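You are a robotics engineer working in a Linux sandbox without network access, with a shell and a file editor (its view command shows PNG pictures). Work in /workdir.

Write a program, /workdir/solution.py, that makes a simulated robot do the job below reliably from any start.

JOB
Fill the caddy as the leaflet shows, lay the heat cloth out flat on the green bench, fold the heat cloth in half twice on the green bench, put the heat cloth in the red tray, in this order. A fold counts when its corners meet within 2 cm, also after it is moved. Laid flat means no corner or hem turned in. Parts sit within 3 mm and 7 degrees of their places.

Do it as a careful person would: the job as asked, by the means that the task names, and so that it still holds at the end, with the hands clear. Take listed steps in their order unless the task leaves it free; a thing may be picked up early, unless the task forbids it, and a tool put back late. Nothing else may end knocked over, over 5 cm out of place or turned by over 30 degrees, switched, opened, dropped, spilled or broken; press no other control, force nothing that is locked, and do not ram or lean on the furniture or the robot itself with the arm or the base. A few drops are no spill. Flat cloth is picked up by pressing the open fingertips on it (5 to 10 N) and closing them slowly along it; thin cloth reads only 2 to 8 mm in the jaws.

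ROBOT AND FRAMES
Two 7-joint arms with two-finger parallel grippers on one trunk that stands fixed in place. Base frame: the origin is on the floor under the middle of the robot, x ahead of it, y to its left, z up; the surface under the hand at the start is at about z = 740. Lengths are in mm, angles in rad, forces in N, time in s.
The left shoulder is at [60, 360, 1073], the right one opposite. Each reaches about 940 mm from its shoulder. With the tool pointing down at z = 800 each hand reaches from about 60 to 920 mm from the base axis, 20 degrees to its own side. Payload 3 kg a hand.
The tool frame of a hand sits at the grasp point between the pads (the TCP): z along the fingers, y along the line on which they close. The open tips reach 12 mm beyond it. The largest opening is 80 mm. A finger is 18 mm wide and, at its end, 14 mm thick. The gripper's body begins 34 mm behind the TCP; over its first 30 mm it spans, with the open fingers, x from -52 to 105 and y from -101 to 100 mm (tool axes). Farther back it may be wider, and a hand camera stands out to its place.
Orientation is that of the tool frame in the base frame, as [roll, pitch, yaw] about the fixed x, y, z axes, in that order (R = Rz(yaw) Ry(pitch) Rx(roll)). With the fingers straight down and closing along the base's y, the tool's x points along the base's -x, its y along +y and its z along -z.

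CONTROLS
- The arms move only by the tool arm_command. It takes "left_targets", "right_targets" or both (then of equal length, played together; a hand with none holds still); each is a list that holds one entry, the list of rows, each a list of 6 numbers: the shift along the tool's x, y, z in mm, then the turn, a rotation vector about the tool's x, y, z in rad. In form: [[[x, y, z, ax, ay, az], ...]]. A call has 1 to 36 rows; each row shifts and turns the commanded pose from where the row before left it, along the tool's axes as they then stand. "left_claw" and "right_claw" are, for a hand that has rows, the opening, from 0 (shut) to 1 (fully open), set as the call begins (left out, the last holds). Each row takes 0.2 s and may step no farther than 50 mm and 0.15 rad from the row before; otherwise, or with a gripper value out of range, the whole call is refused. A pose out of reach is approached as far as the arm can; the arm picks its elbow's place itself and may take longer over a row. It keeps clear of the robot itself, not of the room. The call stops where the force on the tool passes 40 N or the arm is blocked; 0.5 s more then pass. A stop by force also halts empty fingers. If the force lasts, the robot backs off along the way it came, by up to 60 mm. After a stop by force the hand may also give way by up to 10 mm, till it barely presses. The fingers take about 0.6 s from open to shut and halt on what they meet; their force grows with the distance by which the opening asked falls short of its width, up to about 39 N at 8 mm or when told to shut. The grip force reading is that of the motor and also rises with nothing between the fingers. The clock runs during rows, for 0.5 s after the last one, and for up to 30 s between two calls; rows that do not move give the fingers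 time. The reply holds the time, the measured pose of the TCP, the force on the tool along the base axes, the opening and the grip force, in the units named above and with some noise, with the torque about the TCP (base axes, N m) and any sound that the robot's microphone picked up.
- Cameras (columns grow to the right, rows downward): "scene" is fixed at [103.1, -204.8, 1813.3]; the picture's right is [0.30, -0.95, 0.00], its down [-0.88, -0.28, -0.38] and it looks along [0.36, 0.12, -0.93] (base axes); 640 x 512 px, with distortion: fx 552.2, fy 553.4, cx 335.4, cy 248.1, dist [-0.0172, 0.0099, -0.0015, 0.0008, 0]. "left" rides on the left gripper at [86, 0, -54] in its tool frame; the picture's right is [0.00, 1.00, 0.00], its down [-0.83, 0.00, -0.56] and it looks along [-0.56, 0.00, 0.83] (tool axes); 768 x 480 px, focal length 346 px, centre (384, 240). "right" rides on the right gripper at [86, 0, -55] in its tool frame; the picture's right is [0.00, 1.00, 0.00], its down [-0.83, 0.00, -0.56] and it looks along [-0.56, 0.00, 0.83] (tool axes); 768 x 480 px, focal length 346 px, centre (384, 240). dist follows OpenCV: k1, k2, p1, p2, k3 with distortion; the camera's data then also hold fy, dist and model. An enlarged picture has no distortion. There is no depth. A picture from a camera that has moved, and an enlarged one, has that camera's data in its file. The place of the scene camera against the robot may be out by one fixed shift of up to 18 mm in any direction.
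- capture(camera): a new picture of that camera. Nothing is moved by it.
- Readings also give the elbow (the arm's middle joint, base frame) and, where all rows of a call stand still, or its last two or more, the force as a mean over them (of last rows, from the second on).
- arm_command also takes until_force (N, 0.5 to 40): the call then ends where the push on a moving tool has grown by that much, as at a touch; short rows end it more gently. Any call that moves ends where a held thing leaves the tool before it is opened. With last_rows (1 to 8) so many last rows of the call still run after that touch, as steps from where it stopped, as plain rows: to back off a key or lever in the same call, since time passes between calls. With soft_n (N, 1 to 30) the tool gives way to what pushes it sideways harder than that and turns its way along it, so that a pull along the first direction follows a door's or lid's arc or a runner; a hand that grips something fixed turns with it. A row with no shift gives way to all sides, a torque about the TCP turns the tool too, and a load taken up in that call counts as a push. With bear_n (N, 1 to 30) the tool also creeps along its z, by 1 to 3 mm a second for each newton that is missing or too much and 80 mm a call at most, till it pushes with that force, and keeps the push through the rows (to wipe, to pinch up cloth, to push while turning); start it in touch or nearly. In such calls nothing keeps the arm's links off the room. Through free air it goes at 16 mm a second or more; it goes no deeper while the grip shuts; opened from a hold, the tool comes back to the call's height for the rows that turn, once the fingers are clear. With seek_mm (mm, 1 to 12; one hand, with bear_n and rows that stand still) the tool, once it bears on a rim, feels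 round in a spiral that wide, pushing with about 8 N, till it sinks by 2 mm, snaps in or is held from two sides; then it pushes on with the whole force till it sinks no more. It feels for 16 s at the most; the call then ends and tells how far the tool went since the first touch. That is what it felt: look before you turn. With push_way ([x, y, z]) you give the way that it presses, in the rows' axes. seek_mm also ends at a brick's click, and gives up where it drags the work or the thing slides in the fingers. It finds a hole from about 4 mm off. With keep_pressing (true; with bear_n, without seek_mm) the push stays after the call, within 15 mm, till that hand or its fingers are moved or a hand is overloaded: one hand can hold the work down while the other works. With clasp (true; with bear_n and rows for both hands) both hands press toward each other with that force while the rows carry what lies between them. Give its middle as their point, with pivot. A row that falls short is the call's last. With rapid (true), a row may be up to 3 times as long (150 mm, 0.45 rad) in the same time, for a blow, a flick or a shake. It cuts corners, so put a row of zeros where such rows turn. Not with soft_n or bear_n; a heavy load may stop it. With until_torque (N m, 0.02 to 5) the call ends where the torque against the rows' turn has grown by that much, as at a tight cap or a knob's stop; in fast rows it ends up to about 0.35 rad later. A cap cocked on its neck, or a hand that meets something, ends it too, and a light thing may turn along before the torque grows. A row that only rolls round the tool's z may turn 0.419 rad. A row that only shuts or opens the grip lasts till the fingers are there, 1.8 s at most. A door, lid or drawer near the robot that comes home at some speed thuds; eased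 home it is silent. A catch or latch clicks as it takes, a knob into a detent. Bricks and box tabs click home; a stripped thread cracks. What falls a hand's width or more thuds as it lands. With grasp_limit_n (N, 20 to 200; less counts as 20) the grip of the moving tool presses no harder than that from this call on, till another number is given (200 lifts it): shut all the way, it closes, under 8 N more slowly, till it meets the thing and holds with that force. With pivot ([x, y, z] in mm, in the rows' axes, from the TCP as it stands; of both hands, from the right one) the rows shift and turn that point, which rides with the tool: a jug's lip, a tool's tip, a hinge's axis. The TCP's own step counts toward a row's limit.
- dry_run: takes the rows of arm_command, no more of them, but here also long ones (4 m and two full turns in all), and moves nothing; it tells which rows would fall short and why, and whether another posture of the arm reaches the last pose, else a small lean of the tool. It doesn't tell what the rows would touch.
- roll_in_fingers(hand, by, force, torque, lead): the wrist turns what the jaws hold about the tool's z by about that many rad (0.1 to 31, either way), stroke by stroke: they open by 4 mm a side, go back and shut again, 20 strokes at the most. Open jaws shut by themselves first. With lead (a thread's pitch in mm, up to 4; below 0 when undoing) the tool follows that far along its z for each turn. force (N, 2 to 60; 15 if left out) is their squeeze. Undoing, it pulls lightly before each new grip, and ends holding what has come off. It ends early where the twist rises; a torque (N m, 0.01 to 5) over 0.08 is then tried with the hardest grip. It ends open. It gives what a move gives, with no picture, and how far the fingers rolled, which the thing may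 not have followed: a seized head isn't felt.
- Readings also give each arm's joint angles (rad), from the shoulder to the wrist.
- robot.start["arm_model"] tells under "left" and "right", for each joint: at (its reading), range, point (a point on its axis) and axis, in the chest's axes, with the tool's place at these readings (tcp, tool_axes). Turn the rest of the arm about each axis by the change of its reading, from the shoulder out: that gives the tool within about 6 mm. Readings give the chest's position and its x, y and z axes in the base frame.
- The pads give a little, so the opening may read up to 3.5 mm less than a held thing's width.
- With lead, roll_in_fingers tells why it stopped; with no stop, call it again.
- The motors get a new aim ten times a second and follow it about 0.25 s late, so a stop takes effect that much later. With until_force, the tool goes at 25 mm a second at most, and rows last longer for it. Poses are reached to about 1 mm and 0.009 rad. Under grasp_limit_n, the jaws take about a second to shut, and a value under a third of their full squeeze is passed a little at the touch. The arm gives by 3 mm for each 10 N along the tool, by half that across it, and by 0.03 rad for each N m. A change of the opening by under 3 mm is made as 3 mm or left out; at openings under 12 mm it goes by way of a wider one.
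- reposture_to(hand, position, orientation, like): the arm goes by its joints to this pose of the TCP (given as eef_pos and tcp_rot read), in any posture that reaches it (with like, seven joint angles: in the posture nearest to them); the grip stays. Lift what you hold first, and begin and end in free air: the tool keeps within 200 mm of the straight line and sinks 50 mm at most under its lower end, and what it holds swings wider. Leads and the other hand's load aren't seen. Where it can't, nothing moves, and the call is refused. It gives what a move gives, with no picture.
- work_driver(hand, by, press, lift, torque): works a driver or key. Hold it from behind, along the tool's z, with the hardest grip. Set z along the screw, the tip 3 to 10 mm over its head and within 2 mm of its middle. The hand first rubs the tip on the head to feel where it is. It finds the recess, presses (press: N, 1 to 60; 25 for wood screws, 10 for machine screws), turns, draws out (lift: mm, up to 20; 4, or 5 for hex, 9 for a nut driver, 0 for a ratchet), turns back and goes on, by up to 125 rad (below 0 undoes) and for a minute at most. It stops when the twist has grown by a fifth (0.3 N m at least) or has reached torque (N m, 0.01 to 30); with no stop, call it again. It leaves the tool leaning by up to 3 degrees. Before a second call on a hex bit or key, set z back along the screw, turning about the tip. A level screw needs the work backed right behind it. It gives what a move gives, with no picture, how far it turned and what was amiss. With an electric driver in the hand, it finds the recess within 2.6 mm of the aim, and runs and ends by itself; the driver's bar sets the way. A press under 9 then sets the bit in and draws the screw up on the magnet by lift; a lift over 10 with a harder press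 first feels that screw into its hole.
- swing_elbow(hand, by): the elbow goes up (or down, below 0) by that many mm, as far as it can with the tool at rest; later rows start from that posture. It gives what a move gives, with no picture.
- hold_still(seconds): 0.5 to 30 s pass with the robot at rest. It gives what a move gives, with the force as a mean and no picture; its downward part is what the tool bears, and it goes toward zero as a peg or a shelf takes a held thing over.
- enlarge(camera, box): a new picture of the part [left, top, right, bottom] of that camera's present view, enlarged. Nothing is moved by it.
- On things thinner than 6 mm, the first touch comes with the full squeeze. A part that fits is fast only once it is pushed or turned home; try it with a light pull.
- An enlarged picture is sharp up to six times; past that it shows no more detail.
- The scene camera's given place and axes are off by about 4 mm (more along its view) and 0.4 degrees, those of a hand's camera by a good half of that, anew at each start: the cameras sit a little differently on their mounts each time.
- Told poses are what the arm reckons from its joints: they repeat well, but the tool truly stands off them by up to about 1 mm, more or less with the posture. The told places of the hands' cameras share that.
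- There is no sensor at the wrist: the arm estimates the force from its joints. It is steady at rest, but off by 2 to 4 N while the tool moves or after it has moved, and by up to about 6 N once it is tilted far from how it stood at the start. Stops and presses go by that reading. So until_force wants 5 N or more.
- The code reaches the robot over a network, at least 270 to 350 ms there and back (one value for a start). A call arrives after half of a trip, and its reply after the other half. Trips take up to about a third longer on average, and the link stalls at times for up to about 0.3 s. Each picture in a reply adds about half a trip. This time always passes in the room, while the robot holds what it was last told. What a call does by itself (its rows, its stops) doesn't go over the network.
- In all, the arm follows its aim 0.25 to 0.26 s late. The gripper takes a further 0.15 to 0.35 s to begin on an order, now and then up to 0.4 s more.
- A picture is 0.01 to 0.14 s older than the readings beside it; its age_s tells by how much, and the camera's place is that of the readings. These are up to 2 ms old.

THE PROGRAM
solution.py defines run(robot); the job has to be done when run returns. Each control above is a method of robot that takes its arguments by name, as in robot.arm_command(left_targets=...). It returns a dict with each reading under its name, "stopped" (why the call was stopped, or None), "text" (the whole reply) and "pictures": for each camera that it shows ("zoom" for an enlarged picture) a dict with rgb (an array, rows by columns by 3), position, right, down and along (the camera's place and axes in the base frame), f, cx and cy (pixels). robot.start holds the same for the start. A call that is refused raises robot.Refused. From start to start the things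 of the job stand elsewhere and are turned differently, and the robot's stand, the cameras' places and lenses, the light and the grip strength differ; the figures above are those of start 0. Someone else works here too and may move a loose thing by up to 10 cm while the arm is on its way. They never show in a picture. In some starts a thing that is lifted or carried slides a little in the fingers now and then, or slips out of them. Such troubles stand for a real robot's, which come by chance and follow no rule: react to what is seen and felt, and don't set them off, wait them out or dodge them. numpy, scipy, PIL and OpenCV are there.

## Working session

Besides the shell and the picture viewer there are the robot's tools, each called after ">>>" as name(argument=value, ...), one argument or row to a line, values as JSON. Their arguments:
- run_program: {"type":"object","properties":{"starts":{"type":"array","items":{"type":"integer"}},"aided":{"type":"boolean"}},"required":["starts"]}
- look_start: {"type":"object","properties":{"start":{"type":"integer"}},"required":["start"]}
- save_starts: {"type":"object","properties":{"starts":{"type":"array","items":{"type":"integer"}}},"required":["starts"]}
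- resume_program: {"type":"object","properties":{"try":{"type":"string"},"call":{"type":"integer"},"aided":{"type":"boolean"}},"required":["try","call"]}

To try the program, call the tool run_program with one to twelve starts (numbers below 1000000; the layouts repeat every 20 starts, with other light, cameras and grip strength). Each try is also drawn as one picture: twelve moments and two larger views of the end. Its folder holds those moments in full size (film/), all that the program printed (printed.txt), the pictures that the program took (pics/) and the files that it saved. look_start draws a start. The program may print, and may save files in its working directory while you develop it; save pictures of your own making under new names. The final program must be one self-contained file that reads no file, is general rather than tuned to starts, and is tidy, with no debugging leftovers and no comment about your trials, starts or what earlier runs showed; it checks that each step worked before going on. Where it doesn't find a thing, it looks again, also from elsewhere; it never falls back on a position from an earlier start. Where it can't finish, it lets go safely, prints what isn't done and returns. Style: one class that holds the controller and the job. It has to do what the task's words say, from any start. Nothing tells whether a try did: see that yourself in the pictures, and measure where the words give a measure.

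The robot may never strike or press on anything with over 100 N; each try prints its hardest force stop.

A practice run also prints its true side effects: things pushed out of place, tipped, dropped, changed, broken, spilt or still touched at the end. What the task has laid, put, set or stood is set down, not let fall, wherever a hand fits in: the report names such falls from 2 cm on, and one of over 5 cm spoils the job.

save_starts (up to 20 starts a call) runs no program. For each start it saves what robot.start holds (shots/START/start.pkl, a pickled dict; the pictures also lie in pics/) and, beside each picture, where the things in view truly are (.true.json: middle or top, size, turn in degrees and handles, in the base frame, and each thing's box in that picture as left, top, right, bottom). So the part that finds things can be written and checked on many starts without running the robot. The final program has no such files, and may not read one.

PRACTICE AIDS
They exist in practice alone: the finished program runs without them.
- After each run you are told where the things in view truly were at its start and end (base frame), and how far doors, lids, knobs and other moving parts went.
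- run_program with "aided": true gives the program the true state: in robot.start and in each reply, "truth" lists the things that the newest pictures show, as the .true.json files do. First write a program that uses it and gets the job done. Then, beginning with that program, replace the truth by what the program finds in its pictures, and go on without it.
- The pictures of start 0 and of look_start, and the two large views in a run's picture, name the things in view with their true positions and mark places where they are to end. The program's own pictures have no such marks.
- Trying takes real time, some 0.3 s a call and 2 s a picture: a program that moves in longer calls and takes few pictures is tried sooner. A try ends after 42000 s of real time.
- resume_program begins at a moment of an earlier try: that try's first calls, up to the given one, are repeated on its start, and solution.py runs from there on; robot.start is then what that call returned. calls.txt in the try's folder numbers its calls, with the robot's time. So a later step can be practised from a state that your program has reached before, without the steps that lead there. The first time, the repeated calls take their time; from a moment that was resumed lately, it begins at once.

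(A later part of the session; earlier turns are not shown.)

```bash
cd /workdir && cat src/10_vision.py
```

```text
"""Fill the stringer caddy, spread the heat cloth, fold it twice and put it in the red tray.

Lengths are in mm and angles in degrees, in the robot's base frame, unless said otherwise.
"""
from contextlib import suppress
from itertools import combinations, compress, islice, product
from types import SimpleNamespace as Record

import cv2
import numpy as np
from scipy.ndimage import binary_fill_holes, map_coordinates, minimum_filter1d
from scipy.optimize import least_squares
from scipy.spatial import KDTree
from scipy.spatial.transform import Rotation

BENCH = 740.0
UP = np.array([0.0, 0.0, 1.0])

# The caddy in its own frame: x along the rows, y toward the row of tubes.
CADDY_HALF = (85.0, 55.0)
CADDY_TOP = BENCH + 34
HOLE_FLOOR = BENCH + 8
TUBE_HOLES = [(-63.0, 28.0), (-21.0, 28.0), (21.0, 28.0), (63.0, 28.0)]
DOTS = [(x, 7.0) for x, _ in TUBE_HOLES]
CANDLE_HOLES = [(-60.0, -28.0), (-20.0, -28.0)]
BLOCK_HOLE = (19.0, -28.0)
GLUE_HOLE = (60.0, -28.0)
HOLE_RADII = [11.9] * 4 + [9.7, 9.7, 14.0, 14.9]
TUBE_COLOURS = ('red', 'black', 'blue', 'green')

# Per kind of part: the band of heights that shows its colour, and the heights to grip it at.
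TUBE = Record(radius=11.1, height=114.0, band=(101.5, 113.2), grips=(90, 100, 108), square=False)
PARTS = {
    **{colour: TUBE for colour in TUBE_COLOURS},
    'candle': Record(radius=9.0, height=85.0, band=(0.0, 74.8), grips=(58, 65, 72), square=False),
    'block': Record(radius=12.8, height=50.0, band=(0.3, 49.6), grips=(43, 46, 50), square=True),
    'glue': Record(radius=13.8, height=88.0, band=(0.0, 62.0), grips=(57, 61, 65), square=False),
}

# Ranges of log(red/green), log(blue/green) and log(green), each relative to the bench's own.
COLOURS = {
    'red': ((0.7, 9), (-0.17, 0.5), (-9, 9)),
    'black': ((0.02, 0.4), (0.05, 0.48), (-9, -0.15)),
    'blue': ((-0.5, 0.15), (0.48, 9), (-9, 9)),
    'green': ((-9, 0.02), (-9, -0.27), (-9, 9)),
    'candle': ((0.06, 0.36), (0.01, 0.38), (-0.6, 9)),
    'block': ((0.14, 0.45), (-0.25, 0.2), (-0.85, 9)),
    'glue': ((-9, -0.05), (0.38, 9), (-9, 9)),
    'wood': ((0.35, 0.75), (-0.42, -0.07), (-0.4, 9)),
    'paper': ((0.12, 0.38), (0.0, 0.28), (-0.45, 9)),
    'cloth': ((0.16, 0.62), (-0.35, 0.33), (-9, 9)),
    'bench': ((-0.22, 0.1), (-0.15, 0.27), (-9, 9)),
}
PALE = ('block', 'candle', 'cloth', 'paper')  # these turn white in strong light


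# ---------------------------------------------------------------- geometry

def heading(angle):
    """Level unit vector(s) at the given angle from the x axis."""
    a = np.radians(angle)
    return np.stack([np.cos(a), np.sin(a)], -1)


def bearing(vector):
    return np.degrees(np.arctan2(vector[1], vector[0]))


def wrap(angle, period=360):
    return (angle + period / 2) % period - period / 2


def norm(vector):
    return np.linalg.norm(vector, axis=-1)


def unit(vector):
    return vector / np.maximum(norm(vector), 1e-9)[..., None]


def across(vector):
    """The level vector turned a quarter turn to the left."""
    return np.stack([-vector[..., 1], vector[..., 0]], -1)


def turned(points, angle):
    points = np.asarray(points, float)
    cos, sin = heading(angle)
    return points * cos + across(points) * sin


def placed(points, pose):
    """Points of a thing's own frame in the base frame, for its pose (x, y, angle)."""
    return turned(points, pose[2]) + np.asarray(pose[:2])


def at(points, height):
    points = np.asarray(points, float)[..., :2]
    return np.concatenate([points, np.broadcast_to(height, points.shape[:-1])[..., None]], -1)


def ring(radius, count=32, square=False):
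    """Points on a circle or on a square (radius: a half side or two), and their outward normals."""
    if not square:
        normals = heading(np.arange(count) * 360 / count)
        return normals * radius, normals
    normals = np.repeat(heading(np.arange(4) * 90), count // 4, 0)
    along = np.tile(np.linspace(-0.85, 0.85, count // 4), 4)[:, None]
    return (normals + across(normals) * along) * radius, normals


def box(pose, low, high):
    """The corners of a rectangle that is given in a pose's own frame."""
    return placed([low, (high[0], low[1]), high, (low[0], high[1])], pose)


def gap(corners, points):
    """How far points lie outside a convex polygon, by its sides; negative inside."""
    normals = unit(across(np.roll(corners, -1, 0) - corners))
    normals *= np.sign(((corners - corners.mean(0)) * normals).sum(1))[:, None]
    return (points[..., :2] @ normals.T - (corners * normals).sum(1)).max(-1)


def grid(low, high, step):
    xs, ys = np.arange(low[0], high[0], step), np.arange(low[1], high[1], step)
    return np.stack(np.meshgrid(xs, ys, indexing='ij'), -1).astype(float)


# ---------------------------------------------------------------- pictures

def tints(rgb):
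    """Per pixel: log(red/green), log(blue/green) and log(green)."""
    log = np.log(cv2.GaussianBlur(rgb, (0, 0), 0.8) + 6)
    return np.dstack([log[..., 0] - log[..., 1], log[..., 2] - log[..., 1], log[..., 1]])


def make_view(picture, tool, opening):
    """A picture with its camera, and a mask of the pixels that the hand's own fingers leave free."""
    rgb = picture['rgb'].astype(np.float32)
    axes = np.stack([picture['right'], picture['down'], picture['along']], 1).astype(float)
    view = Record(rgb=rgb, tints=tints(rgb), told=(np.array(picture['position'], float), axes),
                  focal=picture['f'], centre=np.array([picture['cx'], picture['cy']]) - 0.5,
                  free=np.ones(rgb.shape[:2], np.float32), cast=None, maps={})
    mount(view, np.zeros(6))
    section = [(-3, 15), (17, 15), (17, -7), (29, -23), (29, -40), (8, -40), (-3, -7)]
    for side in (-1, 1):
        finger = [(x, side * (opening / 2 + y), z) for x in (-13, 13) for y, z in section]
        hide(view, tool[0] + tool[1].apply(finger))
    return view


def hide(view, points):
    """Leave the part of a picture that a convex thing covers out of all measuring."""
    if ((points - view.position) @ view.axes[:, 2]).min() > 5:
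        cv2.fillConvexPoly(view.free, cv2.convexHull(project(view, points).astype(np.int32)), 0)


def mount(view, error):
    """Set the camera's place from the told one and its mounting error (shift in mm, turn in rad)."""
    position, axes = view.told
    view.position = position + axes @ error[:3]
    view.axes = axes @ Rotation.from_rotvec(error[3:]).as_matrix()


def project(view, points):
    local = (points - view.position) @ view.axes
    return view.centre + view.focal * local[..., :2] / np.maximum(local[..., 2:], 1.0)


def unproject(view, pixels, height):
    """Where the rays through the pixels meet the level plane at that height."""
    rays = at((pixels - view.centre) / view.focal, 1.0) @ view.axes.T
    reach = (height - view.position[2]) / np.minimum(rays[..., 2], -1e-3)
    return view.position[:2] + rays[..., :2] * reach[..., None]


def sample(view, image, points):
    """The image's values at points of the room; zero outside the picture."""
    pixels = project(view, points).astype(np.float32).reshape(-1, 2)
    padded = np.concatenate([pixels, np.zeros((-len(pixels) % 1024, 2), np.float32)])
    values = cv2.remap(image, padded.reshape(-1, 1024, 2), None, cv2.INTER_LINEAR)
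    return values.reshape(len(padded), -1)[:len(pixels)].reshape(points.shape[:-1] + image.shape[2:])


def colour_cast(views):
    """The tints of the bench, which fills most of the work area, where it mirrors the sky least."""
    area = at(grid((380, -250), (700, 500), 6), BENCH)
    seen = np.concatenate([sample(v, v.tints, area)[sample(v, v.free, area) > 0.99] for v in views])
    rough = np.median(seen[seen[:, 0] < np.percentile(seen[:, 0], 40)], 0)
    seen = seen[(np.abs(seen - rough) < (0.15, 0.3, 9)).all(1)]
    return np.median(seen[seen[:, 1] < np.percentile(seen[:, 1], 30)], 0)


def coloured(view, name):
    """Per pixel, from 0 to 1, how well it has the named colour."""
    if name not in view.maps:
        low, high = np.array(COLOURS[name]).T
        relative = view.tints - view.cast
        if name == 'cloth':  # blue light from the sky takes away some of its red
            relative[..., 0] += 0.55 * np.maximum(relative[..., 1], 0)
        inside = np.minimum(relative - low, high - relative) / (0.06, 0.06, 0.2) + 0.5
        red, green, blue = np.moveaxis(view.rgb, -1, 0)
        glare = (green > 249) & (red >= blue if name == 'green' else (red > 249) & (name in PALE))
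        view.maps[name] = np.clip(inside.min(-1), glare, 1).astype(np.float32)
    return view.maps[name]


def blend(views, name, points):
    """The mean match with a colour at the points over the views, and how many views see them."""
    seen = [sample(v, v.free, points) for v in views]
    total = sum(sample(v, coloured(v, name), points) * s for v, s in zip(views, seen))
    return total / np.maximum(sum(seen), 0.5), sum(seen)


def grown(mask, radius):
    """A mask grown by a radius in cells, or shrunk where that is negative."""
    if radius < 0:
        return ~grown(~mask, -radius)
    return cv2.distanceTransform(np.uint8(~mask), cv2.DIST_L2, cv2.DIST_MASK_PRECISE) <= radius


def opened(mask, radius):
    return grown(grown(mask, -radius), radius)


def largest(mask):
    """The largest connected part of a mask."""
    count, labels, stats, _ = cv2.connectedComponentsWithStats(np.uint8(mask))
    return labels == 1 + stats[1:, cv2.CC_STAT_AREA].argmax() if count > 1 else mask


def match_pattern(cells, maps, pattern, angles):
    """The pose at which a level pattern best fits maps of the cells, and that fit from 0 to 1.

    For points of its own frame, the pattern gives one set of weights, for or against, for each map.
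    """
    step = cells[1, 0, 0] - cells[0, 0, 0]
    count = int(230 / step)
    patch = grid((-count, -count), (count + 1, count + 1), 1) * step
    best = (None, -1.0)
    for angle in angles:
        scores = 1
        for values, weights in zip(maps, pattern(turned(patch, -angle))):
            kernel = (weights / np.abs(weights).sum()).astype(np.float32)
            scores *= 0.5 + cv2.filter2D(np.float32(values - 0.5), -1, kernel, borderType=cv2.BORDER_CONSTANT)
        if scores.max() > best[1]:
            best = (np.append(cells.reshape(-1, 2)[scores.argmax()], angle), float(scores.max()))
    return best


def match_colour(views, name, heights, weights, cells, angles, bench):
    """The pose on the bench at which a level pattern of weights best fits a colour seen at all heights."""
    blends = [blend(views, name, at(cells, height)) for height in heights]
    colour = np.min([np.where(seen > 0.5, match, 0.5) for match, seen in blends], 0) * (gap(bench, cells) < -10)
    return match_pattern(cells, [colour], lambda points: [weights(points)], angles)[0]


def find_edges(view, points, normals, reach, darker=False):
    """Along each level normal, the offset of the strongest edge within reach, and its strength."""
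    pixel = np.median(norm(points - view.position)) / view.focal
    step = max(pixel / 2, reach / 24)
    offsets = np.arange(-int(reach / step) - 3, int(reach / step) + 4) * step
    line = points[:, None] + at(normals, 0.0)[:, None] * offsets[:, None]
    colours = cv2.GaussianBlur(sample(view, view.rgb, line), (0, 1), 1.5)
    change = (colours[:, 4:] - colours[:, :-4]) / (colours.mean((1, 2))[:, None, None] + 20)
    strength = norm(change) + (0 if darker else 2 * norm(change - change.mean(-1, keepdims=True)))
    if darker:
        strength *= change.sum(-1) < 0
    rows, peak = np.arange(len(points)), 1 + strength[:, 1:-1].argmax(1)
    before, top, after = (strength[rows, peak + i] for i in (-1, 0, 1))
    shift = np.clip((after - before) / (2 * (2 * top - before - after) + 1e-9), -1, 1)
    usable = (sample(view, view.free, line).min(1) > 0.99) & (top >= np.maximum(before, after))
    return offsets[peak + 2] + shift * step, top * usable


def fit_outline(views, outline, pose, reaches, darker=False):
    """Move a pose till outline(view, pose) lies on edges. Also gives the seen share that does."""
    pose = np.array(pose, float)
    for reach in reaches:
        rows, offsets, weights = [], [], []
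        for view in views:
            points, normals = outline(view, pose)
            offset, strength = find_edges(view, points, normals, reach, darker)
            lever = np.radians((across(points[:, :2] - pose[:2]) * normals).sum(1))
            rows.append(np.column_stack([normals, lever]))
            offsets.append(offset)
            weights.append(np.clip(strength / 0.15 - 0.3, 0, 1))
        rows, offsets, weights = map(np.concatenate, (rows, offsets, weights))
        change = np.zeros(3)
        for width in np.geomspace(reach, reach / 6, 6):
            robust = weights / (1 + ((offsets - rows @ change) / width) ** 2) ** 2
            change = np.linalg.solve((rows.T * robust) @ rows + 1e-3 * np.eye(3), (rows.T * robust) @ offsets)
        pose += change
    seen = sum(sample(view, view.free, outline(view, pose)[0]).sum() for view in views)
    on_edge = (weights > 0.3) & (np.abs(offsets - rows @ change) < reach / 2)
    return pose, float(on_edge.sum() / max(seen, len(on_edge) / 4))


# ---------------------------------------------------------------- the caddy and the parts

def caddy_outline(_, pose):
    """The edges of the caddy's top face, with normals that point away from the bare wood."""
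    rings = [ring(np.array(CADDY_HALF), 64, square=True)]
    centres = TUBE_HOLES + CANDLE_HOLES + [BLOCK_HOLE, GLUE_HOLE] + DOTS
    for centre, radius in zip(centres, HOLE_RADII + [4.5] * 4):
        points, normals = ring(radius, 24 if radius > 5 else 12, square=centre == BLOCK_HOLE)
        rings.append((points + centre, -normals))
    points, normals = (np.concatenate(each) for each in zip(*rings))
    return at(placed(points, pose), CADDY_TOP), turned(normals, pose[2])


def caddy_weights(points):
    outside = (np.abs(points) - CADDY_HALF).max(-1)
    weights = 1.0 * (outside < 0) - 1.0 * ((outside >= 0) & (outside < 12))
    for centre, radius in zip(TUBE_HOLES + CANDLE_HOLES + [BLOCK_HOLE, GLUE_HOLE], HOLE_RADII):
        weights[norm(points - centre) < radius] = -2
    return weights


def find_caddy(views, bench, low, high):
    """The caddy's pose within an area, and the share of its edges that is seen there."""
    rough = match_colour(views, 'wood', [CADDY_TOP], caddy_weights, grid(low, high, 3), range(0, 360, 6), bench)
    fits = [fit_outline(views, caddy_outline, rough + offset, (7, 5, 3, 2), True)
            for offset in product((0, -10, 10), (0, -10, 10), (0, 180))]
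    return max(fits, key=lambda fit: fit[1])


def calibrate(views, pose):
    """The camera's mounting error and the caddy's pose from close views of the caddy, or None."""
    def misfit(values):
        points, normals = caddy_outline(None, values[6:9])
        points = points[:, :2] + values[9] * normals  # blur makes the bright wood look a little wider
        errors = [values[:6] / (1, 1, 2, 0.0017, 0.0017, 0.0017)]  # the mount is never far out
        for view, (pixels, good) in zip(views, edges):
            mount(view, values[:6])
            errors.append(((unproject(view, pixels, CADDY_TOP) - points) * normals).sum(1)[good])
        return np.concatenate(errors)

    values = np.r_[np.zeros(6), pose, 0]
    for reach, limit in ((4.0, 4.0), (2.0, 1.5), (2.0, 0.8)):
        edges = []
        for view in views:
            mount(view, values[:6])
            points, normals = caddy_outline(view, fit_outline([view], caddy_outline, pose, (8, 5, 3, 2), True)[0])
            offset, strength = find_edges(view, points, normals, reach, True)
            good = (strength > 0.1) & (np.abs(offset) < limit)
            edges.append((project(view, points + at(normals, 0.0) * offset[:, None]), good))
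        values = least_squares(misfit, values, x_scale=[1] * 3 + [0.003] * 3 + [1] * 4).x
    sound = np.mean([good for _, good in edges]) > 0.6 and np.median(np.abs(misfit(values))) < 0.3
    return (values[:6], values[6:9]) if sound else None


def dot_colours(views, pose):
    """The colour of the dot beside each tube hole."""
    points = at(placed(DOTS, pose), CADDY_TOP)
    red, blue, green = (blend(views, name, points)[0] for name in ('red', 'blue', 'green'))
    names = ['black'] * 4
    for name, match in (('red', red), ('blue', blue), ('green', green)):
        names[int(match.argmax())] = name
    return names


def part_outline(view, part, places, angle=0.0, foot=BENCH):
    """The outline of the coloured band of upright parts as a view sees it: points and normals."""
    places = np.asarray(places, float)[..., None, :]
    points, normals = (turned(each, angle) for each in ring(part.radius, 24, part.square))
    away = unit(places - view.position[:2])
    low, high = foot + np.array(part.band)
    heights = np.where((normals * (places + points - view.position[:2])).sum(-1) > 0, high, low)
    rims = at(places + points, heights)
    normals = np.broadcast_to(normals, rims.shape[:-1] + (2,))
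    if part.square or high - low < 20:
        return rims, normals
    sides = np.concatenate([across(away)] * 4 + [-across(away)] * 4, -2)
    flanks = at(places + sides * part.radius, np.tile(np.linspace(low, high, 6)[1:5], 2))
    return np.concatenate([rims, flanks], -2), np.concatenate([normals, sides], -2)


def part_scores(views, name, places, angle=0.0, foot=BENCH):
    """For each place, from about 0 to 1, how well the views agree that the part stands there."""
    total = count = 0
    for view in views:
        points, normals = part_outline(view, PARTS[name], places, angle, foot)
        margin = np.clip(2.5 * norm(points[0, 0] - view.position) / view.focal, 1.5, 3.5)
        inner, outer = (points + at(normals, 0.0) * offset for offset in (-margin, margin))
        seen = sample(view, view.free, outer) * sample(view, view.free, inner)
        step = norm((sample(view, view.tints, inner) - sample(view, view.tints, outer)) / (0.12, 0.12, 0.45))
        inside, outside = (sample(view, coloured(view, name), each) for each in (inner, outer))
        if name == 'glue':  # its nozzle and label are white
            inside = np.maximum(inside, 0.6 * sample(view, coloured(view, 'candle'), inner))
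        total = total + inside * (1 - 0.5 * outside) * np.minimum(step, 1) * seen
        count = count + seen
    support = total / np.maximum(count, min(len(views), 2) * 0.8)
    weakest = support[..., :24].reshape(-1, 4, 6).mean(-1).min(-1)
    return 0.6 * support.mean(-1) + 0.4 * weakest


def find_parts(views, name, places, count=1, apart=22, foot=BENCH):
    """The likeliest of the places for an upright part, as (pose, score), best first."""
    part = PARTS[name]
    for share, probes in ((0.1, 2), (0.35, 6)):
        rim = at(places[:, None] + ring(part.radius - 3.5, probes)[0], foot + part.band[1])
        places = places[blend(views, name, rim)[0].mean(-1) > share] if len(places) else places
    if not len(places):
        return []
    angles = np.arange(0, 90, 10) if part.square else [0]
    scores = np.array([part_scores(views, name, places, angle, foot) for angle in angles])
    if name in ('block', 'candle') and apart > part.radius:  # folds of the cloth can look like these
        around = at(places[:, None] + ring(part.radius + 14, 12)[0], foot + part.band[1])
        scores *= 1 - 0.7 * blend(views, 'cloth', around)[0].mean(-1)
    found = []
    for _ in range(count):
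        turn, index = np.unravel_index(scores.argmax(), scores.shape)
        found.append((np.append(places[index], angles[turn]), float(scores[turn, index])))
        scores[:, norm(places - places[index]) < apart] = 0
    return found


def fit_part(view, name, pose, foot=BENCH):
    """The exact pose of a part near a rough one, and from 0 to 1 how sure that is."""
    def outline(seen_from, trial):
        return part_outline(seen_from, PARTS[name], trial[:2], trial[2], foot)

    found = find_parts([view], name, grid(pose[:2] - 9, pose[:2] + 9.5, 1).reshape(-1, 2), 3, 4, foot)
    fits = [fit_outline([view], outline, rough, (3, 2, 1.2)) for rough in [pose] + [each for each, _ in found]]
    return max(((fit, 0.6 * share + 0.4 * part_scores([view], name, fit[None, :2], fit[2], foot)[0])
                for fit, share in fits), key=lambda fit: fit[1])


def top_shows(views, name, pose, foot):
    """From 0 to 1, how well the top of an upright part has its colour."""
    rim = placed(ring(PARTS[name].radius - 4, 8)[0], pose)
    return blend(views, name, at(rim, foot + PARTS[name].band[1]))[0].mean()


def find_lying(views, name, cells, allowed, bench):
    """The pose of the middle of a part that lies on the bench, maybe partly over its edge, and how well it fits there."""
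    part = PARTS[name]
    half = np.array([part.band[1] / 2, part.radius])
    points = at(cells, BENCH + part.radius)
    colour, stands_out = blend(views, name, points)[0], 1 - blend(views, 'bench', points)[0]

    def pattern(local):
        outside = (np.abs(local) - half).max(-1)
        band = (outside < -1) & (local[..., 0] > part.band[0] - half[0])
        return 1.0 * (outside < -1), -1.0 * ((outside > 2) & (outside < 9)), 1.0 * band

    def outline(_, pose):
        rim, normals = ring(half, 48, square=True)
        return at(placed(rim, pose), BENCH + part.radius), turned(normals, pose[2])

    inside = gap(bench, cells) < -3
    pose, score = match_pattern(cells, [stands_out, stands_out * inside, colour * allowed * inside], pattern, range(0, 360, 6))
    return fit_outline(views, outline, pose, (4, 3, 2))[0], score


def top_forward(view, name, pose):
    """The pose of a lying part, turned so that it points from its foot to its cap, wick or nozzle."""
    part = PARTS[name]

    def top_likeness(trial):
        patch = grid((-24, -15), (14, 15.1), 0.5) + (part.band[1] / 2, 0)
        colours = sample(view, np.log(view.rgb + 10), at(placed(patch, trial), BENCH + part.radius))
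        if part is TUBE:  # the cap ends in a step of colour
            profile = colours[:, 14:47].mean(1)
            return norm(profile[20:38] - profile[14:32]).max()
        profile, side = colours[53:61].mean(0), 7 if name == 'candle' else 22
        return max(min(norm(profile[i] - profile[i - side]), norm(profile[i] - profile[i + side]))
                   for i in range(26, 35))

    return max((pose, pose + (0, 0, 180)), key=top_likeness)


def find_leaflet(views, bench):
    """The middle of the leaflet's front foot, with the direction in which it leans back."""
    def weights(points):
        depth, side = points[..., 0], np.abs(points[..., 1])
        foot, before = (depth > 0) & (depth < 12), (depth < 0) & (depth > -14)
        return 1.0 * (foot & (side < 205)) - (before & (side < 225)) - 2 * (foot & (side > 215))
    cells = grid((450, -450), (1000, 800), 4)
    return match_colour(views, 'paper', [BENCH + 3], weights, cells, range(-40, 41, 2), bench)


def find_tray(views, bench):
    def weights(points):
        outside = np.abs(points).max(-1) - 115
        return 1.0 * ((outside < 0) & (outside > -30)) - ((outside >= 0) & (outside < 20))
    cells = grid((200, -750), (900, 100), 3)
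    return match_colour(views, 'red', [BENCH + 2, BENCH + 30], weights, cells, range(-44, 46, 2), bench)


def find_bench(views):
    """The corners of the part of the green bench that the views show."""
    cells = grid((150, -800), (1150, 800), 5)
    green = opened(blend(views, 'bench', at(cells, BENCH))[0] > 0.6, 4)
    top = cells[green & largest(grown(green, 6))].astype(np.float32)
    return cv2.boxPoints(cv2.minAreaRect(top)).astype(float)


def heap(views, cells, bench):
    """The cells that the cloth covers: its colour, over more room than any part takes."""
    step = cells[1, 0, 0] - cells[0, 0, 0]
    mask = (blend(views, 'cloth', at(cells, BENCH + 10))[0] > 0.5) & (gap(bench, cells) < 0)
    return grown(opened(mask, 24 / step), 12 / step)
```

```bash
cd /workdir && cat src/50_caddy.py && cat dev/V.py
```

```text
    # ------------------------------------------------------------ filling the caddy

    def survey(self, shift=0.0):
        """Views of the whole work area, with the bench, the leaflet, the tray and the caddy found in them."""
        views = [self.look_from((x - shift / 2, y + shift), 1230, pitch) for x, y, pitch in (
            (450, -20, 34), (450, 250, 34), (450, 520, 34), (570, 540, 15), (570, 300, 15), (570, 60, 15))]
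        self.cameras['left'].cast = colour_cast(views)
        for view in views:
            view.cast = self.cameras['left'].cast
        self.bench = find_bench(views)
        self.leaflet = find_leaflet(views, self.bench)
        self.tray = find_tray(views, self.bench)
        self.parking['right'][1] = max(self.tray[1] - 60, -480)
        self.caddy, _ = find_caddy(views, self.bench, (220, -250), (900, 720))
        cells = grid((200, -300), (900, 700), 10).reshape(-1, 2)
        self.covered = cells[blend(views, 'bench', at(cells, BENCH))[0] < 0.3]
        return views

    def calibrate_camera(self):
        """Use the caddy as a target, to learn how the left camera truly sits on its mount."""
        views = []
        for yaw, side, height in ((0, -90, 1040), (0, 50, 930), (-90, 0, 930), (-180, 0, 930)):
            self.reach('left', tool_pose(placed((-25, side), (*self.caddy[:2], yaw)), height, yaw), 930, opening=80)
            views.append(self.look('left', at(self.caddy, CADDY_TOP), 90))
        fit = calibrate(views, self.caddy)
        if fit is None:
            return None
        self.cameras['left'].error, self.caddy = fit
        return dot_colours(views, self.caddy)

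    def room_at(self, cells):
        """How far places are from the caddy, the leaflet and the tray."""
        return np.min([gap(box(self.caddy, np.negative(CADDY_HALF), CADDY_HALF), cells),
                       gap(box(self.leaflet, (0, -210), (193, 210)), cells),
                       gap(box(self.tray, (-115, -115), (115, 115)), cells)], 0)

    def find_loose(self, views, names):
        """Find the named parts where they stand on the bench."""
        cells = grid((200, -400), (900, 720), 2.5).reshape(-1, 2)
        cells = cells[(gap(self.bench, cells) < 0) & (self.room_at(cells) > 8)]
        for view in views:
            mount(view, self.cameras['left'].error)
        self.loose = [Record(name=name, pose=pose, sure=score > 0.5 and not self.failed_at(pose))
                      for name in dict.fromkeys(names)
                      for pose, score in find_parts(views, name, cells, names.count(name)) if score > 0.28]

    def failed_at(self, pose):
        """Whether a close look or a grip has already failed at about this place or tool pose."""
        return any(len(other) == len(pose) and norm((other - pose)[[0, 1, *range(3, len(pose))]]) < 30 for other in self.failures)

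    def hole_pose(self, hole):
        return np.append(placed(hole, self.caddy), self.caddy[2])

    def fill_caddy(self):
        """Tubes by the dots at their holes, then the candles, the block and the glue."""
        for shift in (0, 50, -50):
            views = self.survey(shift)
            colours = self.calibrate_camera()
            if colours:
                break
        else:
            raise Unfinished('the caddy was not found')
        places = dict(zip(colours, TUBE_HOLES))
        waiting = [Record(name=name, hole=hole, step=step, failures=0) for name, hole, step in zip(
            TUBE_COLOURS + ('candle', 'candle', 'block', 'glue'),
            [places[colour] for colour in TUBE_COLOURS] + CANDLE_HOLES + [BLOCK_HOLE, GLUE_HOLE],
            (1, 1, 1, 1, 2, 2, 3, 4))]
        self.find_loose(views, [slot.name for slot in waiting])
        while waiting:
            slot = min(waiting, key=lambda slot: (slot.step, slot.failures // 3))
            if self.seat_part(slot):
                waiting.remove(slot)
                self.seated.append(slot)
                waiting = waiting or self.empty_slots()
                if len(self.loose) >= len(waiting):
                    continue
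            slot.failures += 1
            if slot.failures > 8:
                raise Unfinished(f'the {slot.name} part could not be put in the caddy')
            views = self.survey(40 * (slot.failures % 3 - 1))
            self.find_loose(views, [slot.name for slot in waiting])
            if slot in waiting and not any(part.sure for part in self.loose if part.name == slot.name):
                self.right_part(views, slot.name)

    def empty_slots(self):
        """Look down on the caddy, and give back the slots in which no part shows."""
        self.loose, empty = [], self.seated
        for shift in ((0, 0), (-50, 40), (-50, -40)):
            views = [self.look_from(self.caddy[:2] + shift, 1200, target=at(self.caddy, CADDY_TOP + 50), half=110)]
            empty = [slot for slot in empty if top_shows(views, slot.name, self.hole_pose(slot.hole), HOLE_FLOOR) < 0.3]
            if not empty:
                break
        self.seated = [slot for slot in self.seated if slot not in empty]
        return empty

    def seat_part(self, slot):
        """Take a part to its hole, by way of a free spot on the bench if one grip will not do."""
        parts = [part for part in self.loose if part.name == slot.name]
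        if not parts:
            return False
        part = max(parts, key=lambda part: (
            part.sure, clearance(tool_pose(part.pose, 810), 30, self.obstacles(part))[0]))
        plan = self.plan_transfer(part, self.hole_pose(slot.hole), HOLE_FLOOR)
        if plan is None and self.move_aside(part):
            plan = self.plan_transfer(part, self.hole_pose(slot.hole), HOLE_FLOOR)
        if not (plan and self.pick_part(part, plan)):
            return False
        if self.insert_part(part, plan, slot.hole):
            return True
        if self.holds(part):
            self.set_down(part, plan.place[4])
        return False

    def free_spots(self):
        """Poses on the bench, in easy reach and clear of everything, turned as the caddy is; the best first."""
        cells = grid((250, -200), (750, 700), 20).reshape(-1, 2)
        cells = cells[np.abs(norm(cells - SHOULDERS['left'][:2]) - 480) < 100]
        room = np.minimum(KDTree(np.vstack([self.obstacles()[:, :2], self.covered])).query(cells)[0],
                          -gap(self.bench, cells))
        order = np.argsort(0.05 * norm(cells - self.caddy[:2]) - np.minimum(room, 140))
        return at(cells[order[room[order] >= min(room.max(), 70)]], self.caddy[2])

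    def plan_transfer(self, part, goal, floor):
        """The best way to take a part to a goal that the arm can follow, or None."""
        for plan in plan_transfers(part.name, part.pose, goal, floor, self.obstacles(part)):
            path = np.vstack([self.way('left', self.pose('left'), plan.pick, 930),
                              self.way('left', plan.pick, plan.place, plan.carry)])
            if self.can_follow({'left': path}):
                return plan
        return None

    def move_aside(self, part):
        """Stand a part on a free spot."""
        plan = self.plan_transfer(part, self.free_spots()[0], BENCH)
        return bool(plan) and self.pick_part(part, plan) and self.set_down(part, plan.place[4])

    def pick_part(self, part, plan):
        """Look closely at a standing part and grip it."""
        kind = PARTS[part.name]
        above = raised(plan.pick, max(895, BENCH + kind.height + 65))
        for stand in (above, within_reach('left', above[None] + (0, 0, 30, np.sign(-40 - above[3]) * 50, 0, 0))[0]):
            self.reach('left', stand, 930, 2 * kind.radius + 14)
            pose, sure = fit_part(self.look('left', at(part.pose, BENCH + kind.height / 2), 70), part.name, part.pose)
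            self.note('fit', part.name, pose, sure)
            if sure > 0.52:
                yaw = plan.pick[3] + (wrap(pose[2] - plan.pick[3], 90) if kind.square else 0)
                grip = tool_pose(pose[:2] + heading(yaw) * plan.shift, plan.pick[2], yaw, plan.pick[4])
                return self.move({'left': raised(grip, above[2] - 10)}) and self.take(part, grip, at(pose, BENCH))
        self.failures.append(part.pose)
        return False

    def take(self, part, grip, foot):
        """Come down on a part and grip it. Notes where its foot then is in the tool's frame."""
        opening = self.width('left')
        if not self.move({'left': grip}, step=22, rest=1):
            return False
        self.grip(['left'], 0)
        if not self.holds(part):
            self.grip(['left'], opening)
            return False
        tcp, turn = self.tool('left')
        part.foot = turn.inv().apply(foot - tcp) * (1, 0, 1)
        self.held, self.loose = part, [other for other in self.loose if other is not part]
        return True

    def holds(self, part):
        return abs(self.width('left') - 2 * PARTS[part.name].radius + 1) < 3

    def foot(self, part):
        """Where the foot of the held part is."""
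        tcp, turn = self.tool('left')
        return tcp + turn.apply(part.foot)

    def carry(self, part, place, height, pose):
        """Bring the held part over a place. False if it is no longer in the fingers."""
        goal = pose_with(part.foot, at(place, height), pose)
        self.travel('left', goal, goal[2] - height + CARRY)
        return self.holds(part)

    def lower(self, part, place, height, pose):
        """Lower the foot of the held part toward a place and height, till it touches."""
        self.move({'left': pose_with(part.foot, at(place, height), pose)}, step=5, until_force=6)
        self.note('depth', self.foot(part)[2], self.force('left'), self.width('left'))

    def let_go(self, middle):
        """Let a part go and rise over its middle, with the fingers as wide as its neighbours allow."""
        pose, width, points = np.r_[middle[:2], self.pose('left')[2:]], self.width('left'), self.obstacles()
        for rise in (0, 16):
            opening = width + next((more for more in (16, 12, 8) if clearance(
                pose + (0, 0, rise, 0, 0, 0), width + more, points[points[:, 2] > CADDY_TOP])[0] > 1.5), 5)
            if opening > self.width('left') + 3.5:
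                self.grip(['left'], opening)
            self.move({'left': pose + np.outer((rise, rise + 16), (0, 0, 1, 0, 0, 0))}, step=6)
        self.move({'left': raised(pose, 930)}, step=22)

    def set_down(self, part, pitch, lying=None):
        """Put the held part on a free spot of the bench, with the hand at a pitch.

        A part that lies, at the given angle to the hand, is laid so that it can be stood up from there.
        """
        def options():
            for spot in self.free_spots()[:60:3]:
                height = pose_with(part.foot, at(spot, BENCH), tool_pose(spot, 0, 0, pitch))[2]
                poses, room, cost = grip_options(part.name, spot, height, pitch, 0, 40, points)
                twist = np.abs(poses[:, 3] - bearing(spot[:2] - SHOULDERS['left'][:2]) + 75)
                order = np.argsort(cost - np.minimum(room, 30) + 0.05 * twist)
                for pose in poses[order[room[order] > 8]][::1 if PARTS[part.name].square else 4][:6]:
                    if lying is None or any(plan.upright for plan in plan_rightings(
                            part.name, np.append(spot[:2], wrap(pose[3] + lying)), points, [0])):
                        if self.can_follow({'left': self.way('left', now, pose, height - BENCH + CARRY)}):
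                            yield spot, pose

        points, now = self.obstacles(), self.pose('left')
        spot, pose = next(options(), (self.free_spots()[0], now))
        if not self.carry(part, spot, BENCH + 30, pose):
            return False
        self.lower(part, spot, BENCH - 10, pose)
        part.pose, part.sure = np.append(self.foot(part)[:2], spot[2]), True
        self.let_go(self.pose('left'))
        if lying is None and abs(pose[4] - pitch) < 5:
            self.loose.append(part)
        return True

    def right_part(self, views, name):
        """Look for a part that lies on the bench, and stand it up."""
        doubtful = [part for part in self.loose if part.name == name]
        self.loose = [part for part in self.loose if part.name != name]
        cells = grid((200, -120), (900, 720), 3)
        allowed = (self.room_at(cells) > 3) & ~heap(views, cells, self.bench)
        for part in self.loose:
            allowed &= (norm(cells - part.pose[:2]) > 25) | (not part.sure)
        for _ in range(3):
            part = Record(name=name, pose=find_lying(views, name, cells, allowed, self.bench)[0])
            allowed &= norm(cells - part.pose[:2]) > 45
            for _ in range(4):
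                part.pose = self.inspect_lying(name, part.pose)
                if part.pose is None:
                    break
                if self.handle_lying(part):
                    return
        self.loose += doubtful

    def inspect_lying(self, name, rough):
        """The pose of a lying part from close above, or None if it is not there."""
        yaw = bearing(rough[:2] - SHOULDERS['left'][:2])
        try:
            view = self.look_from(rough, 1100, yaw=yaw, target=at(rough, BENCH), half=110)
        except Unfinished:
            return None
        cells = grid(rough[:2] - 100, rough[:2] + 100, 1.5)
        allowed = (self.room_at(cells) > 3) & ~heap([view], cells, self.bench)
        pose, score = find_lying([view], name, cells, allowed, self.bench)
        self.note('lying', name, pose, score)
        return top_forward(view, name, pose) if score > 0.38 else None

    def handle_lying(self, part):
        """Stand a lying part up (then True), or else make room around it."""
        for plan in plan_rightings(part.name, part.pose, self.obstacles()):
            if not self.failed_at(plan.pick) and self.can_follow({'left': self.way('left', self.pose('left'), plan.pick, 960)}):
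                self.note('righting', plan)
                if (self.travel('left', raised(plan.pick, 900), 960, plan.opening)
                        and self.take(part, plan.pick, plan.foot)):
                    return self.set_down(part, plan.pitch, None if plan.upright else -plan.turn) and plan.upright
                self.failures.append(plan.pick)
                self.reset_posture('left')
                return False
        near = [other for other in self.loose if norm(other.pose[:2] - part.pose[:2]) < 150]
        if near:
            self.move_aside(min(near, key=lambda other: norm(other.pose[:2] - part.pose[:2])))
        return False

    def refit_caddy(self, part):
        """Measure the caddy again, with a part in the hand. False if it was not where it had been."""
        def view_of(half):
            view = self.look('left', at(self.caddy, CADDY_TOP), half)
            hide(view, self.foot(part) + list(product((-17, 17), (-17, 17), (-15, PARTS[part.name].height))))
            return view

        view = view_of(100)
        for slot in self.seated:
            hide(view, part_points(slot.name, self.hole_pose(slot.hole), HOLE_FLOOR))
        pose, share = fit_outline([view], caddy_outline, self.caddy, (6, 4, 2, 1.2), True)
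        self.note('caddy', pose - self.caddy, share)
        if share > 0.55:
            self.caddy = pose
            return True
        self.move({'left': within_reach('left', raised([self.pose('left')], 1120))}, rest=1)
        self.caddy, _ = find_caddy([view_of(500)], self.bench, self.caddy[:2] - 240, self.caddy[:2] + 240)
        return False

    def insert_part(self, part, plan, hole):
        """Carry the held part over its hole, aim, and lower it till it stands in it."""
        planned = self.caddy[2]
        for _ in range(3):
            back = heading(plan.place[3]) * min(plan.place[4], 0) * 4  # keeps the caddy in view
            if not self.carry(part, self.hole_pose(hole)[:2] + back, CARRY, plan.place):
                return False
            if self.refit_caddy(part):
                break
        else:
            return False
        pose = plan.place + (0, 0, 0, wrap(self.caddy[2] - planned), 0, 0)
        place = self.hole_pose(hole)
        if not (self.move({'left': [pose_with(part.foot, at(place, height), pose)
                                    for height in (CARRY, CADDY_TOP + 30)]}, step=22)
                and self.move({'left': pose_with(part.foot, at(place, CADDY_TOP + 18), pose)}, step=6, rest=1)):
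            return False
        middle = pose_with(part.foot, at(place, CADDY_TOP), pose)
        for seek in (3, 6, 0):
            self.lower(part, place, HOLE_FLOOR + (plan.drop or -5), pose)
            held = self.holds(part)
            if not held or self.foot(part)[2] < CADDY_TOP - 6:
                self.let_go(middle)
                return held or self.is_seated(part.name, hole)
            if seek:
                down = orientation(pose).inv().apply(-UP).tolist()
                self.grip(['left'], 0, rows=3, bear_n=8, seek_mm=seek, push_way=down)
                place = self.foot(part)
        return False

    def is_seated(self, name, hole):
        """Whether the hand's camera, from where it is, shows the part standing on the hole's floor."""
        pose = self.hole_pose(hole)
        view = self.look('left', at(pose, HOLE_FLOOR + PARTS[name].height / 2), 80)
        fit, sure = fit_part(view, name, pose, HOLE_FLOOR)
        self.note('seated', name, fit - pose, sure)
        return sure > 0.45 and norm(fit[:2] - pose[:2]) < 3
import sys,glob,pickle,time,os
sys.path.insert(0,'/workdir/dev')
for _f in sorted(glob.glob('/workdir/src/[123]*.py')): exec(open(_f).read())
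np.set_printoptions(precision=2,suppress=True,linewidth=200)
def rundir(r): return sorted(glob.glob(f'/workdir/runs/{r}'))[-1] if glob.glob(f'/workdir/runs/{r}') else sorted(glob.glob(f'/workdir/runs/{r}*'))[-1]
def vload(r,n):
    d=pickle.load(open(f'{rundir(r)}/views/{n:03d}.pkl','rb')); p,A=d['told']
    v=make_view(dict(rgb=cv2.imdecode(d['png'],1),position=p,right=A[:,0],down=A[:,1],along=A[:,2],f=d['focal'],cx=d['centre'][0]+.5,cy=d['centre'][1]+.5),(d['pose'][:3],orientation(d['pose'])),d['width'])
    v.cast=d['cast']; mount(v,d['err']); v.d=d; v.n=n; return v
def nviews(r): return len(glob.glob(f'{rundir(r)}/views/*.pkl'))
def sheet(ims,cols,W,name='/workdir/v/m.png'):
    ims=[cv2.resize(np.clip(i,0,255).astype(np.uint8),(W,int(i.shape[0]*W/i.shape[1])),interpolation=cv2.INTER_AREA) for i in ims]; H=max(i.shape[0] for i in ims)
    M=np.zeros((H*((len(ims)+cols-1)//cols),W*cols,3),np.uint8)
    for k,i in enumerate(ims): M[k//cols*H:k//cols*H+i.shape[0],k%cols*W:(k%cols+1)*W]=i if i.ndim==3 else i[...,None]
    cv2.imwrite(name,M[:,:,::-1])
def dots(im,px,col=(255,255,0),r=1):
    for p in np.reshape(px,(-1,2)): cv2.circle(im,(int(round(p[0])),int(round(p[1]))),r,col,-1)
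    return im
def caption(im,t,s=0.9):
    im=np.ascontiguousarray(np.clip(im,0,255).astype(np.uint8)); cv2.putText(im,str(t),(5,int(28*s)),0,s,(255,255,0),2); return im
if __name__=='__main__':
    r=sys.argv[1]; ns=eval(f'list(range(1,{nviews(r)}+1))[{sys.argv[2]}]') if ':' in sys.argv[2] else [int(a) for a in sys.argv[2:]]
    V=[vload(r,n) for n in ns]; sheet([caption(v.rgb,f"{v.n} t{v.d['t']:.0f}") for v in V],int(os.environ.get('C',3)),int(os.environ.get('W',480)))
```

```bash
cd /workdir && cat src/70_fold.py && grep -n "def pinch" -A42 src/60_cloth.py
```

```text
    # ------------------------------------------------------------ folding the cloth

    def halve(self, cloth):
        """Make the first fold: lift the cloth by its middle line and lay the hanging halves down together.

        The line is the one after which the second fold draws the lowest layer along the bias.
        Gives the pose at which it was laid, which points at the crease. None if it failed.
        """
        hands, bias = list(SHOULDERS), self.square[2] + self.bias
        upper, lengthwise = upper_side(cloth, bias), bias - drawing_twist(self.bench)
        middles = find_middles(cloth)[0]
        plan = self.approach(halving_plans(middles, upper, lengthwise, self.free_room, self.obstacles(), self.quarterings))
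        self.show(cloth, plan, 'HALVE')
        if plan is None:
            self.relay(cloth, hem_choices(cloth, find_holds(cloth)))
            return None
        self.note('halve to', plan.place, self.mark('inner', plan.place[2] - plan.turn))
        if len(self.pinch(plan.poses, dict.fromkeys(hands, 4))) < 2:
            self.undo_pinch(plan.poses, 45)
            self.rise(hands)
            self.move(plan.back)
            return None
        if not self.lead_in_legs(plan.paths, ((1, 15, 0), (2, 25, 4), (2, 35, 0), (2, 18, 0))):
            self.put_cloth_down()
            return None
        self.grip(hands, 30, rows=2)
        self.move({hand: path[7] for hand, path in plan.paths.items()}, step=5)
        self.grip(hands, 0, rows=2)
        self.move({hand: path[8:] for hand, path in plan.paths.items()}, step=3)
        self.note('ironed', self.truth(), [self.width(h) for h in hands])
        self.release(hands, 14)
        return plan.place

    def loosen(self, hand):
        """Ease the grip on a ridge of cloth till it is light."""
        for _ in range(3):
            for opening in (12, 4.4):
                self.grip([hand], opening, rows=3)
                self.readings = self.robot.hold_still(seconds=1.5)
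            self.note('soft', self.width(hand), self.readings[hand + '_finger_force'])
            if self.readings[hand + '_finger_force'] < 14:
                break

    def quarterings(self, middle, inward):
        """Ways to make the second fold, from the middle of the first crease and the way in from there."""
        tracks = drawing_tracks(self.bench, self.tray_home, self.room_at)
        return islice(quartering_plans(middle, inward, drawing_twist(self.bench), tracks, self.obstacles()), 60)

    def quarter(self, cloth, crease):
        """Make the second fold, with one hand at the first crease, where a pinch takes both layers.

        The grip is light, so that the layers can settle on each other.
        Gives the pose at which it ends, beside the tray's own place and pointing at it. None if it failed.
        """
        hands, (middle, inward) = ['right'], side_toward(cloth, crease)
        plan = self.approach(self.quarterings(middle, inward))
        self.show(cloth, plan, 'QUARTER')
        if plan is None:
            return None
        self.note('quarter to', plan.place, plan.poses['right'], plan.lay[0], self.mark('lower', plan.poses['right'][3] - plan.lay[-1][3] + plan.place[2], plan))
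        for nearer, force in ((0, 7), (4, 9), (7, 7)):
            poses = {'right': plan.poses['right'] - np.r_[inward * nearer, 0, 0, 0, 0]}
            if self.pinch(poses, {'right': 10}, force) and 2.8 < self.width('right') < 6.5:
                break
            self.undo_pinch(poses, 42)
        else:
            self.rise(hands)
            return None
        self.loosen('right')
        legs = (2, 16, 0), (1, 25, 6), (len(plan.lay) - 13, 12, 2), (12, 15, 0), (5, 4, 3)
        if not self.lead_in_legs(plan.paths, legs):
            self.put_cloth_down()
            return None
        self.stack(0)
        self.release(hands, 18)
        self.note('quartered', self.truth())
        return plan.place

    def in_tray(self, points):
        return np.abs(turned(points - self.tray[:2], -self.tray[2])).max() < 118

    def see_corner(self, corner, hand):
        """How ragged a loose corner of the folded cloth is, from straight above."""
        view = self.look_from(corner.place, 1230, 34, LOOKING[hand], at(corner.place, BENCH), 105, hand)
        for thing in self.things():
            hide(view, thing)
        self.note('ragged', self.nv, corner.place.round(), round(bearing(corner.way)), raggedness(view, corner, 4 * self.in_tray(corner.place)), corner.height)
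        return raggedness(view, corner, 4 * self.in_tray(corner.place))

    def see_folded(self, place, layers, most, stroke=True):
        """The cloth that lies at a pose in so many layers, or None if a loose corner is more ragged than the most.

        Loose corners that stand up are first stroked down.
        """
        cloth = self.see_cloth(place[:2])
        self.report(cloth, 2 * CLOTH / layers, place[2])
        if not is_oblong(cloth, 2 * CLOTH / layers):
            return None
        corners = loose_corners(cloth, place[2])
        curls = [corner for corner in corners if stroke and corner.height > 12]
        for curl in curls:
            flaw = Record(place=curl.place - curl.way * 8, way=curl.way, lack=12)
            self.rub(cloth, stroking(flaw) + (0, 0, layers - 1), curl.way)
        if curls:
            return self.see_folded(place, layers, most, False)
        return cloth if all(self.see_corner(corner, self.viewer(place[:2])) < most for corner in corners) else None

    def stow(self, cloth, angle, again):
        """Take the folded cloth by the fin at its closed corner, and draw it over the rim into the tray.

        First the tray is brought back, as far as it leaves room for the fingers.
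        Gives the pose at which the cloth should then lie, which points at the closed corner.
        """
        corners, twist = fit_quadrangle(cloth.outline), drawing_twist(self.bench)
        corner, outward = corners[(corners @ heading(angle)).argmax()], -side_toward(cloth, angle + twist)[1]
        angle = bearing(outward) - twist
        foot = corner - heading(angle - twist) * 19 - outward * 14
        self.note('fin', foot, 'corner', corner, 'angle', angle)
        self.slide_tray(np.clip(self.tray_home[1] + 136 - min(corner[1], foot[1] + 46 * outward[1]), 0, 52))
        plan = self.approach(stowing_plans(foot, outward, angle, self.tray, again))
        self.show(cloth, plan, 'STOW')
        if plan is None:
            return np.append(cloth.centre, angle)
        pose, path = plan.poses['right'], plan.paths['right']
        if all(self.move({'right': pose + (0, 0, rise, 0, 0, 0)}, step=step) for rise, step in ((25, 20), (4, 5))):
            for opening, out, rise in ((36, 5, 4), (36, 5, 0), (24, 0, 0), (13, -5, 0), (8, -7, 0)):
                self.move({'right': pose + np.r_[outward * out, rise, 0, 0, 0]}, step=3, opening=opening, rest=1)
            self.move({'right': plan.grip}, step=3, rest=1)
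            self.shut(['right'])
            self.note('fin held', self.width('right'), self.truth())
        if self.has_cloth('right') and self.width('right') > 2.8:
            if self.move({'right': path[:-1]}, step=16) and self.has_cloth('right'):
                self.move({'right': path[-1]}, step=6, rest=1)
        self.note('drawn', self.width('right'), self.truth(), path[-1])
        end = self.pose('right')
        angle += end[3] - plan.grip[3]
        self.release(['right'], 18)
        return np.append(end[:2] - heading(angle) * 95, angle)

    def slide_tray(self, aside):
        """Push the tray with the open fingers, till it stands so far to the right of its own place.

        They push its left wall, or, for a short way back, its right one from outside, leaning away from the hand rail.
        """
        for _ in range(3):
            shift = turned(self.tray_home[:2] - (0, aside) - self.tray[:2], -self.tray[2])[1]
            if abs(shift) < 9:
                return
            way, wall = np.sign(shift), -113 if shift > 0 and self.tray[1] > self.tray_home[1] - 65 else 113
            start, end, clear = (tool_pose(placed((0, wall - 11 * way + y), self.tray), BENCH + 26, self.tray[2] + 90,
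                                           18 * (wall < 0)) for y in (-14 * way, shift, shift - 8 * way))
            for hand in SHOULDERS:
                self.park(hand)
            self.reach('right', raised(start, 830), 930, 70)
            if self.move({'right': start}, step=5, until_force=10):
                self.move({'right': [end, clear]}, step=8)
            self.rise(['right'])
            self.see_tray()
            self.note('tray', self.tray, self.tray_home, aside)

    def make_room(self):
        """Slide the tray aside for a while, and choose where to spread the cloth."""
        self.slide_tray(90)
        self.square = work_square(self.free_room, self.obstacles())
        self.note('square', self.square, self.tray)

    def fold_and_stow(self, cloth):
        """Fold the flat cloth twice and put it in the tray. False as soon as a step has gone wrong."""
        place = self.halve(cloth)
        if place is None:
            return False
        cloth = self.see_folded(place, 2, 26, stroke=False)
        end = cloth and self.quarter(cloth, place[2])
        if end is not None:
            place = end
            for moves in range(4):
                cloth = self.see_folded(place, 4, 24, stroke=not moves)
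                if cloth is None:
                    break
                if self.in_tray(cloth.outline):
                    return True
                if moves < 3:
                    place = self.stow(cloth, place[2], moves > 0)
        self.unfold(place)
        return False

    def tidy_cloth(self):
        """Spread the cloth, fold it twice and put it in the tray. After a mishap, spread it anew."""
        self.see_tray()
        for hand in SHOULDERS:
            self.align_camera(hand)
        self.see_tray()
        self.tray_home = self.tray
        self.make_room()
        while not self.fold_and_stow(self.spread_cloth()):
            print('A fold did not come out true. Spreading the cloth anew.')

    def clear_hands(self):
        """Set down whatever is still held, bring the tray back to its place, and take the hands away."""
        if self.square is not None:
            self.put_cloth_down()
            self.slide_tray(0)
        elif self.held and self.holds(self.held):
            self.set_down(self.held, self.pose('left')[4])
        for hand in SHOULDERS:
            self.park(hand)
95:    def pinch(self, poses, heights, force=7):
96-        """Raise a ridge of cloth between the pressed fingertips, ease off and shut them on it.
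97-
98-        Gives the hands that then hold it.
99-        """
100-        if not self.touch(poses, heights):
101-            return []
102-        self.grip(poses, None, rows=3, bear_n=force)
103-        pressed = {hand: self.pose(hand) for hand in poses}
104-        self.grip(poses, np.clip(0.42 * min(map(self.width, poses)), 14, 20), rows=2, bear_n=force)
105-        rise = 2.0 if self.readings['stopped'] else 2 + 0.3 * force  # a stop takes the give out of the arms
106-        self.move({hand: pose + (0, 0, rise, 0, 0, 0) for hand, pose in pressed.items()}, step=4, rest=2)
107-        self.shut(poses)
108-        return [hand for hand in poses if self.has_cloth(hand)]
109-
110-    def shut(self, hands):
111-        """Shut the fingers. Those that halt with little force get a new start."""
112-        for last in (False, False, True):
113-            self.grip(hands, 0, rows=2)
114-            self.note('pinch', [(h, self.pose(h)[2].round(1), self.width(h), self.readings[h + '_finger_force']) for h in hands])
115-            hands = [hand for hand in hands if self.readings[hand + '_finger_force'] < 9]
116-            if last or not hands:
117-                break
118-            self.grip(hands, 13, rows=2)
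119-
120-    def undo_pinch(self, poses, opening):
121-        """Open the fingers and lift them a little. A ridge that they held is drawn flat again."""
122-        holding = {hand: pose for hand, pose in poses.items() if self.has_cloth(hand)}
123-        if holding:
124-            self.grip(holding, 13, rows=2)
125-            self.move({hand: self.pose(hand) + (0, 0, 1, 0, 0, 0) for hand in holding}, rest=1)  # a hand that gave way returns
126-            if self.touch(holding, dict.fromkeys(holding, -4), 2):
127-                self.grip(holding, None, rows=3, bear_n=7)
128-                self.grip(holding, opening, rows=2, bear_n=7)
129-        self.move({hand: self.pose(hand) + (0, 0, 20, 0, 0, 0) for hand in poses}, step=6)
130-        self.grip(poses, opening, rows=3)
131-
132-    def release(self, hands, opening=36):
133-        """Let go of the cloth and rise from it slowly."""
134-        self.released = [self.pose(hand)[:2] for hand in hands]
135-        self.grip(hands, opening, rows=2)
136-        self.rise(hands)
137-
```

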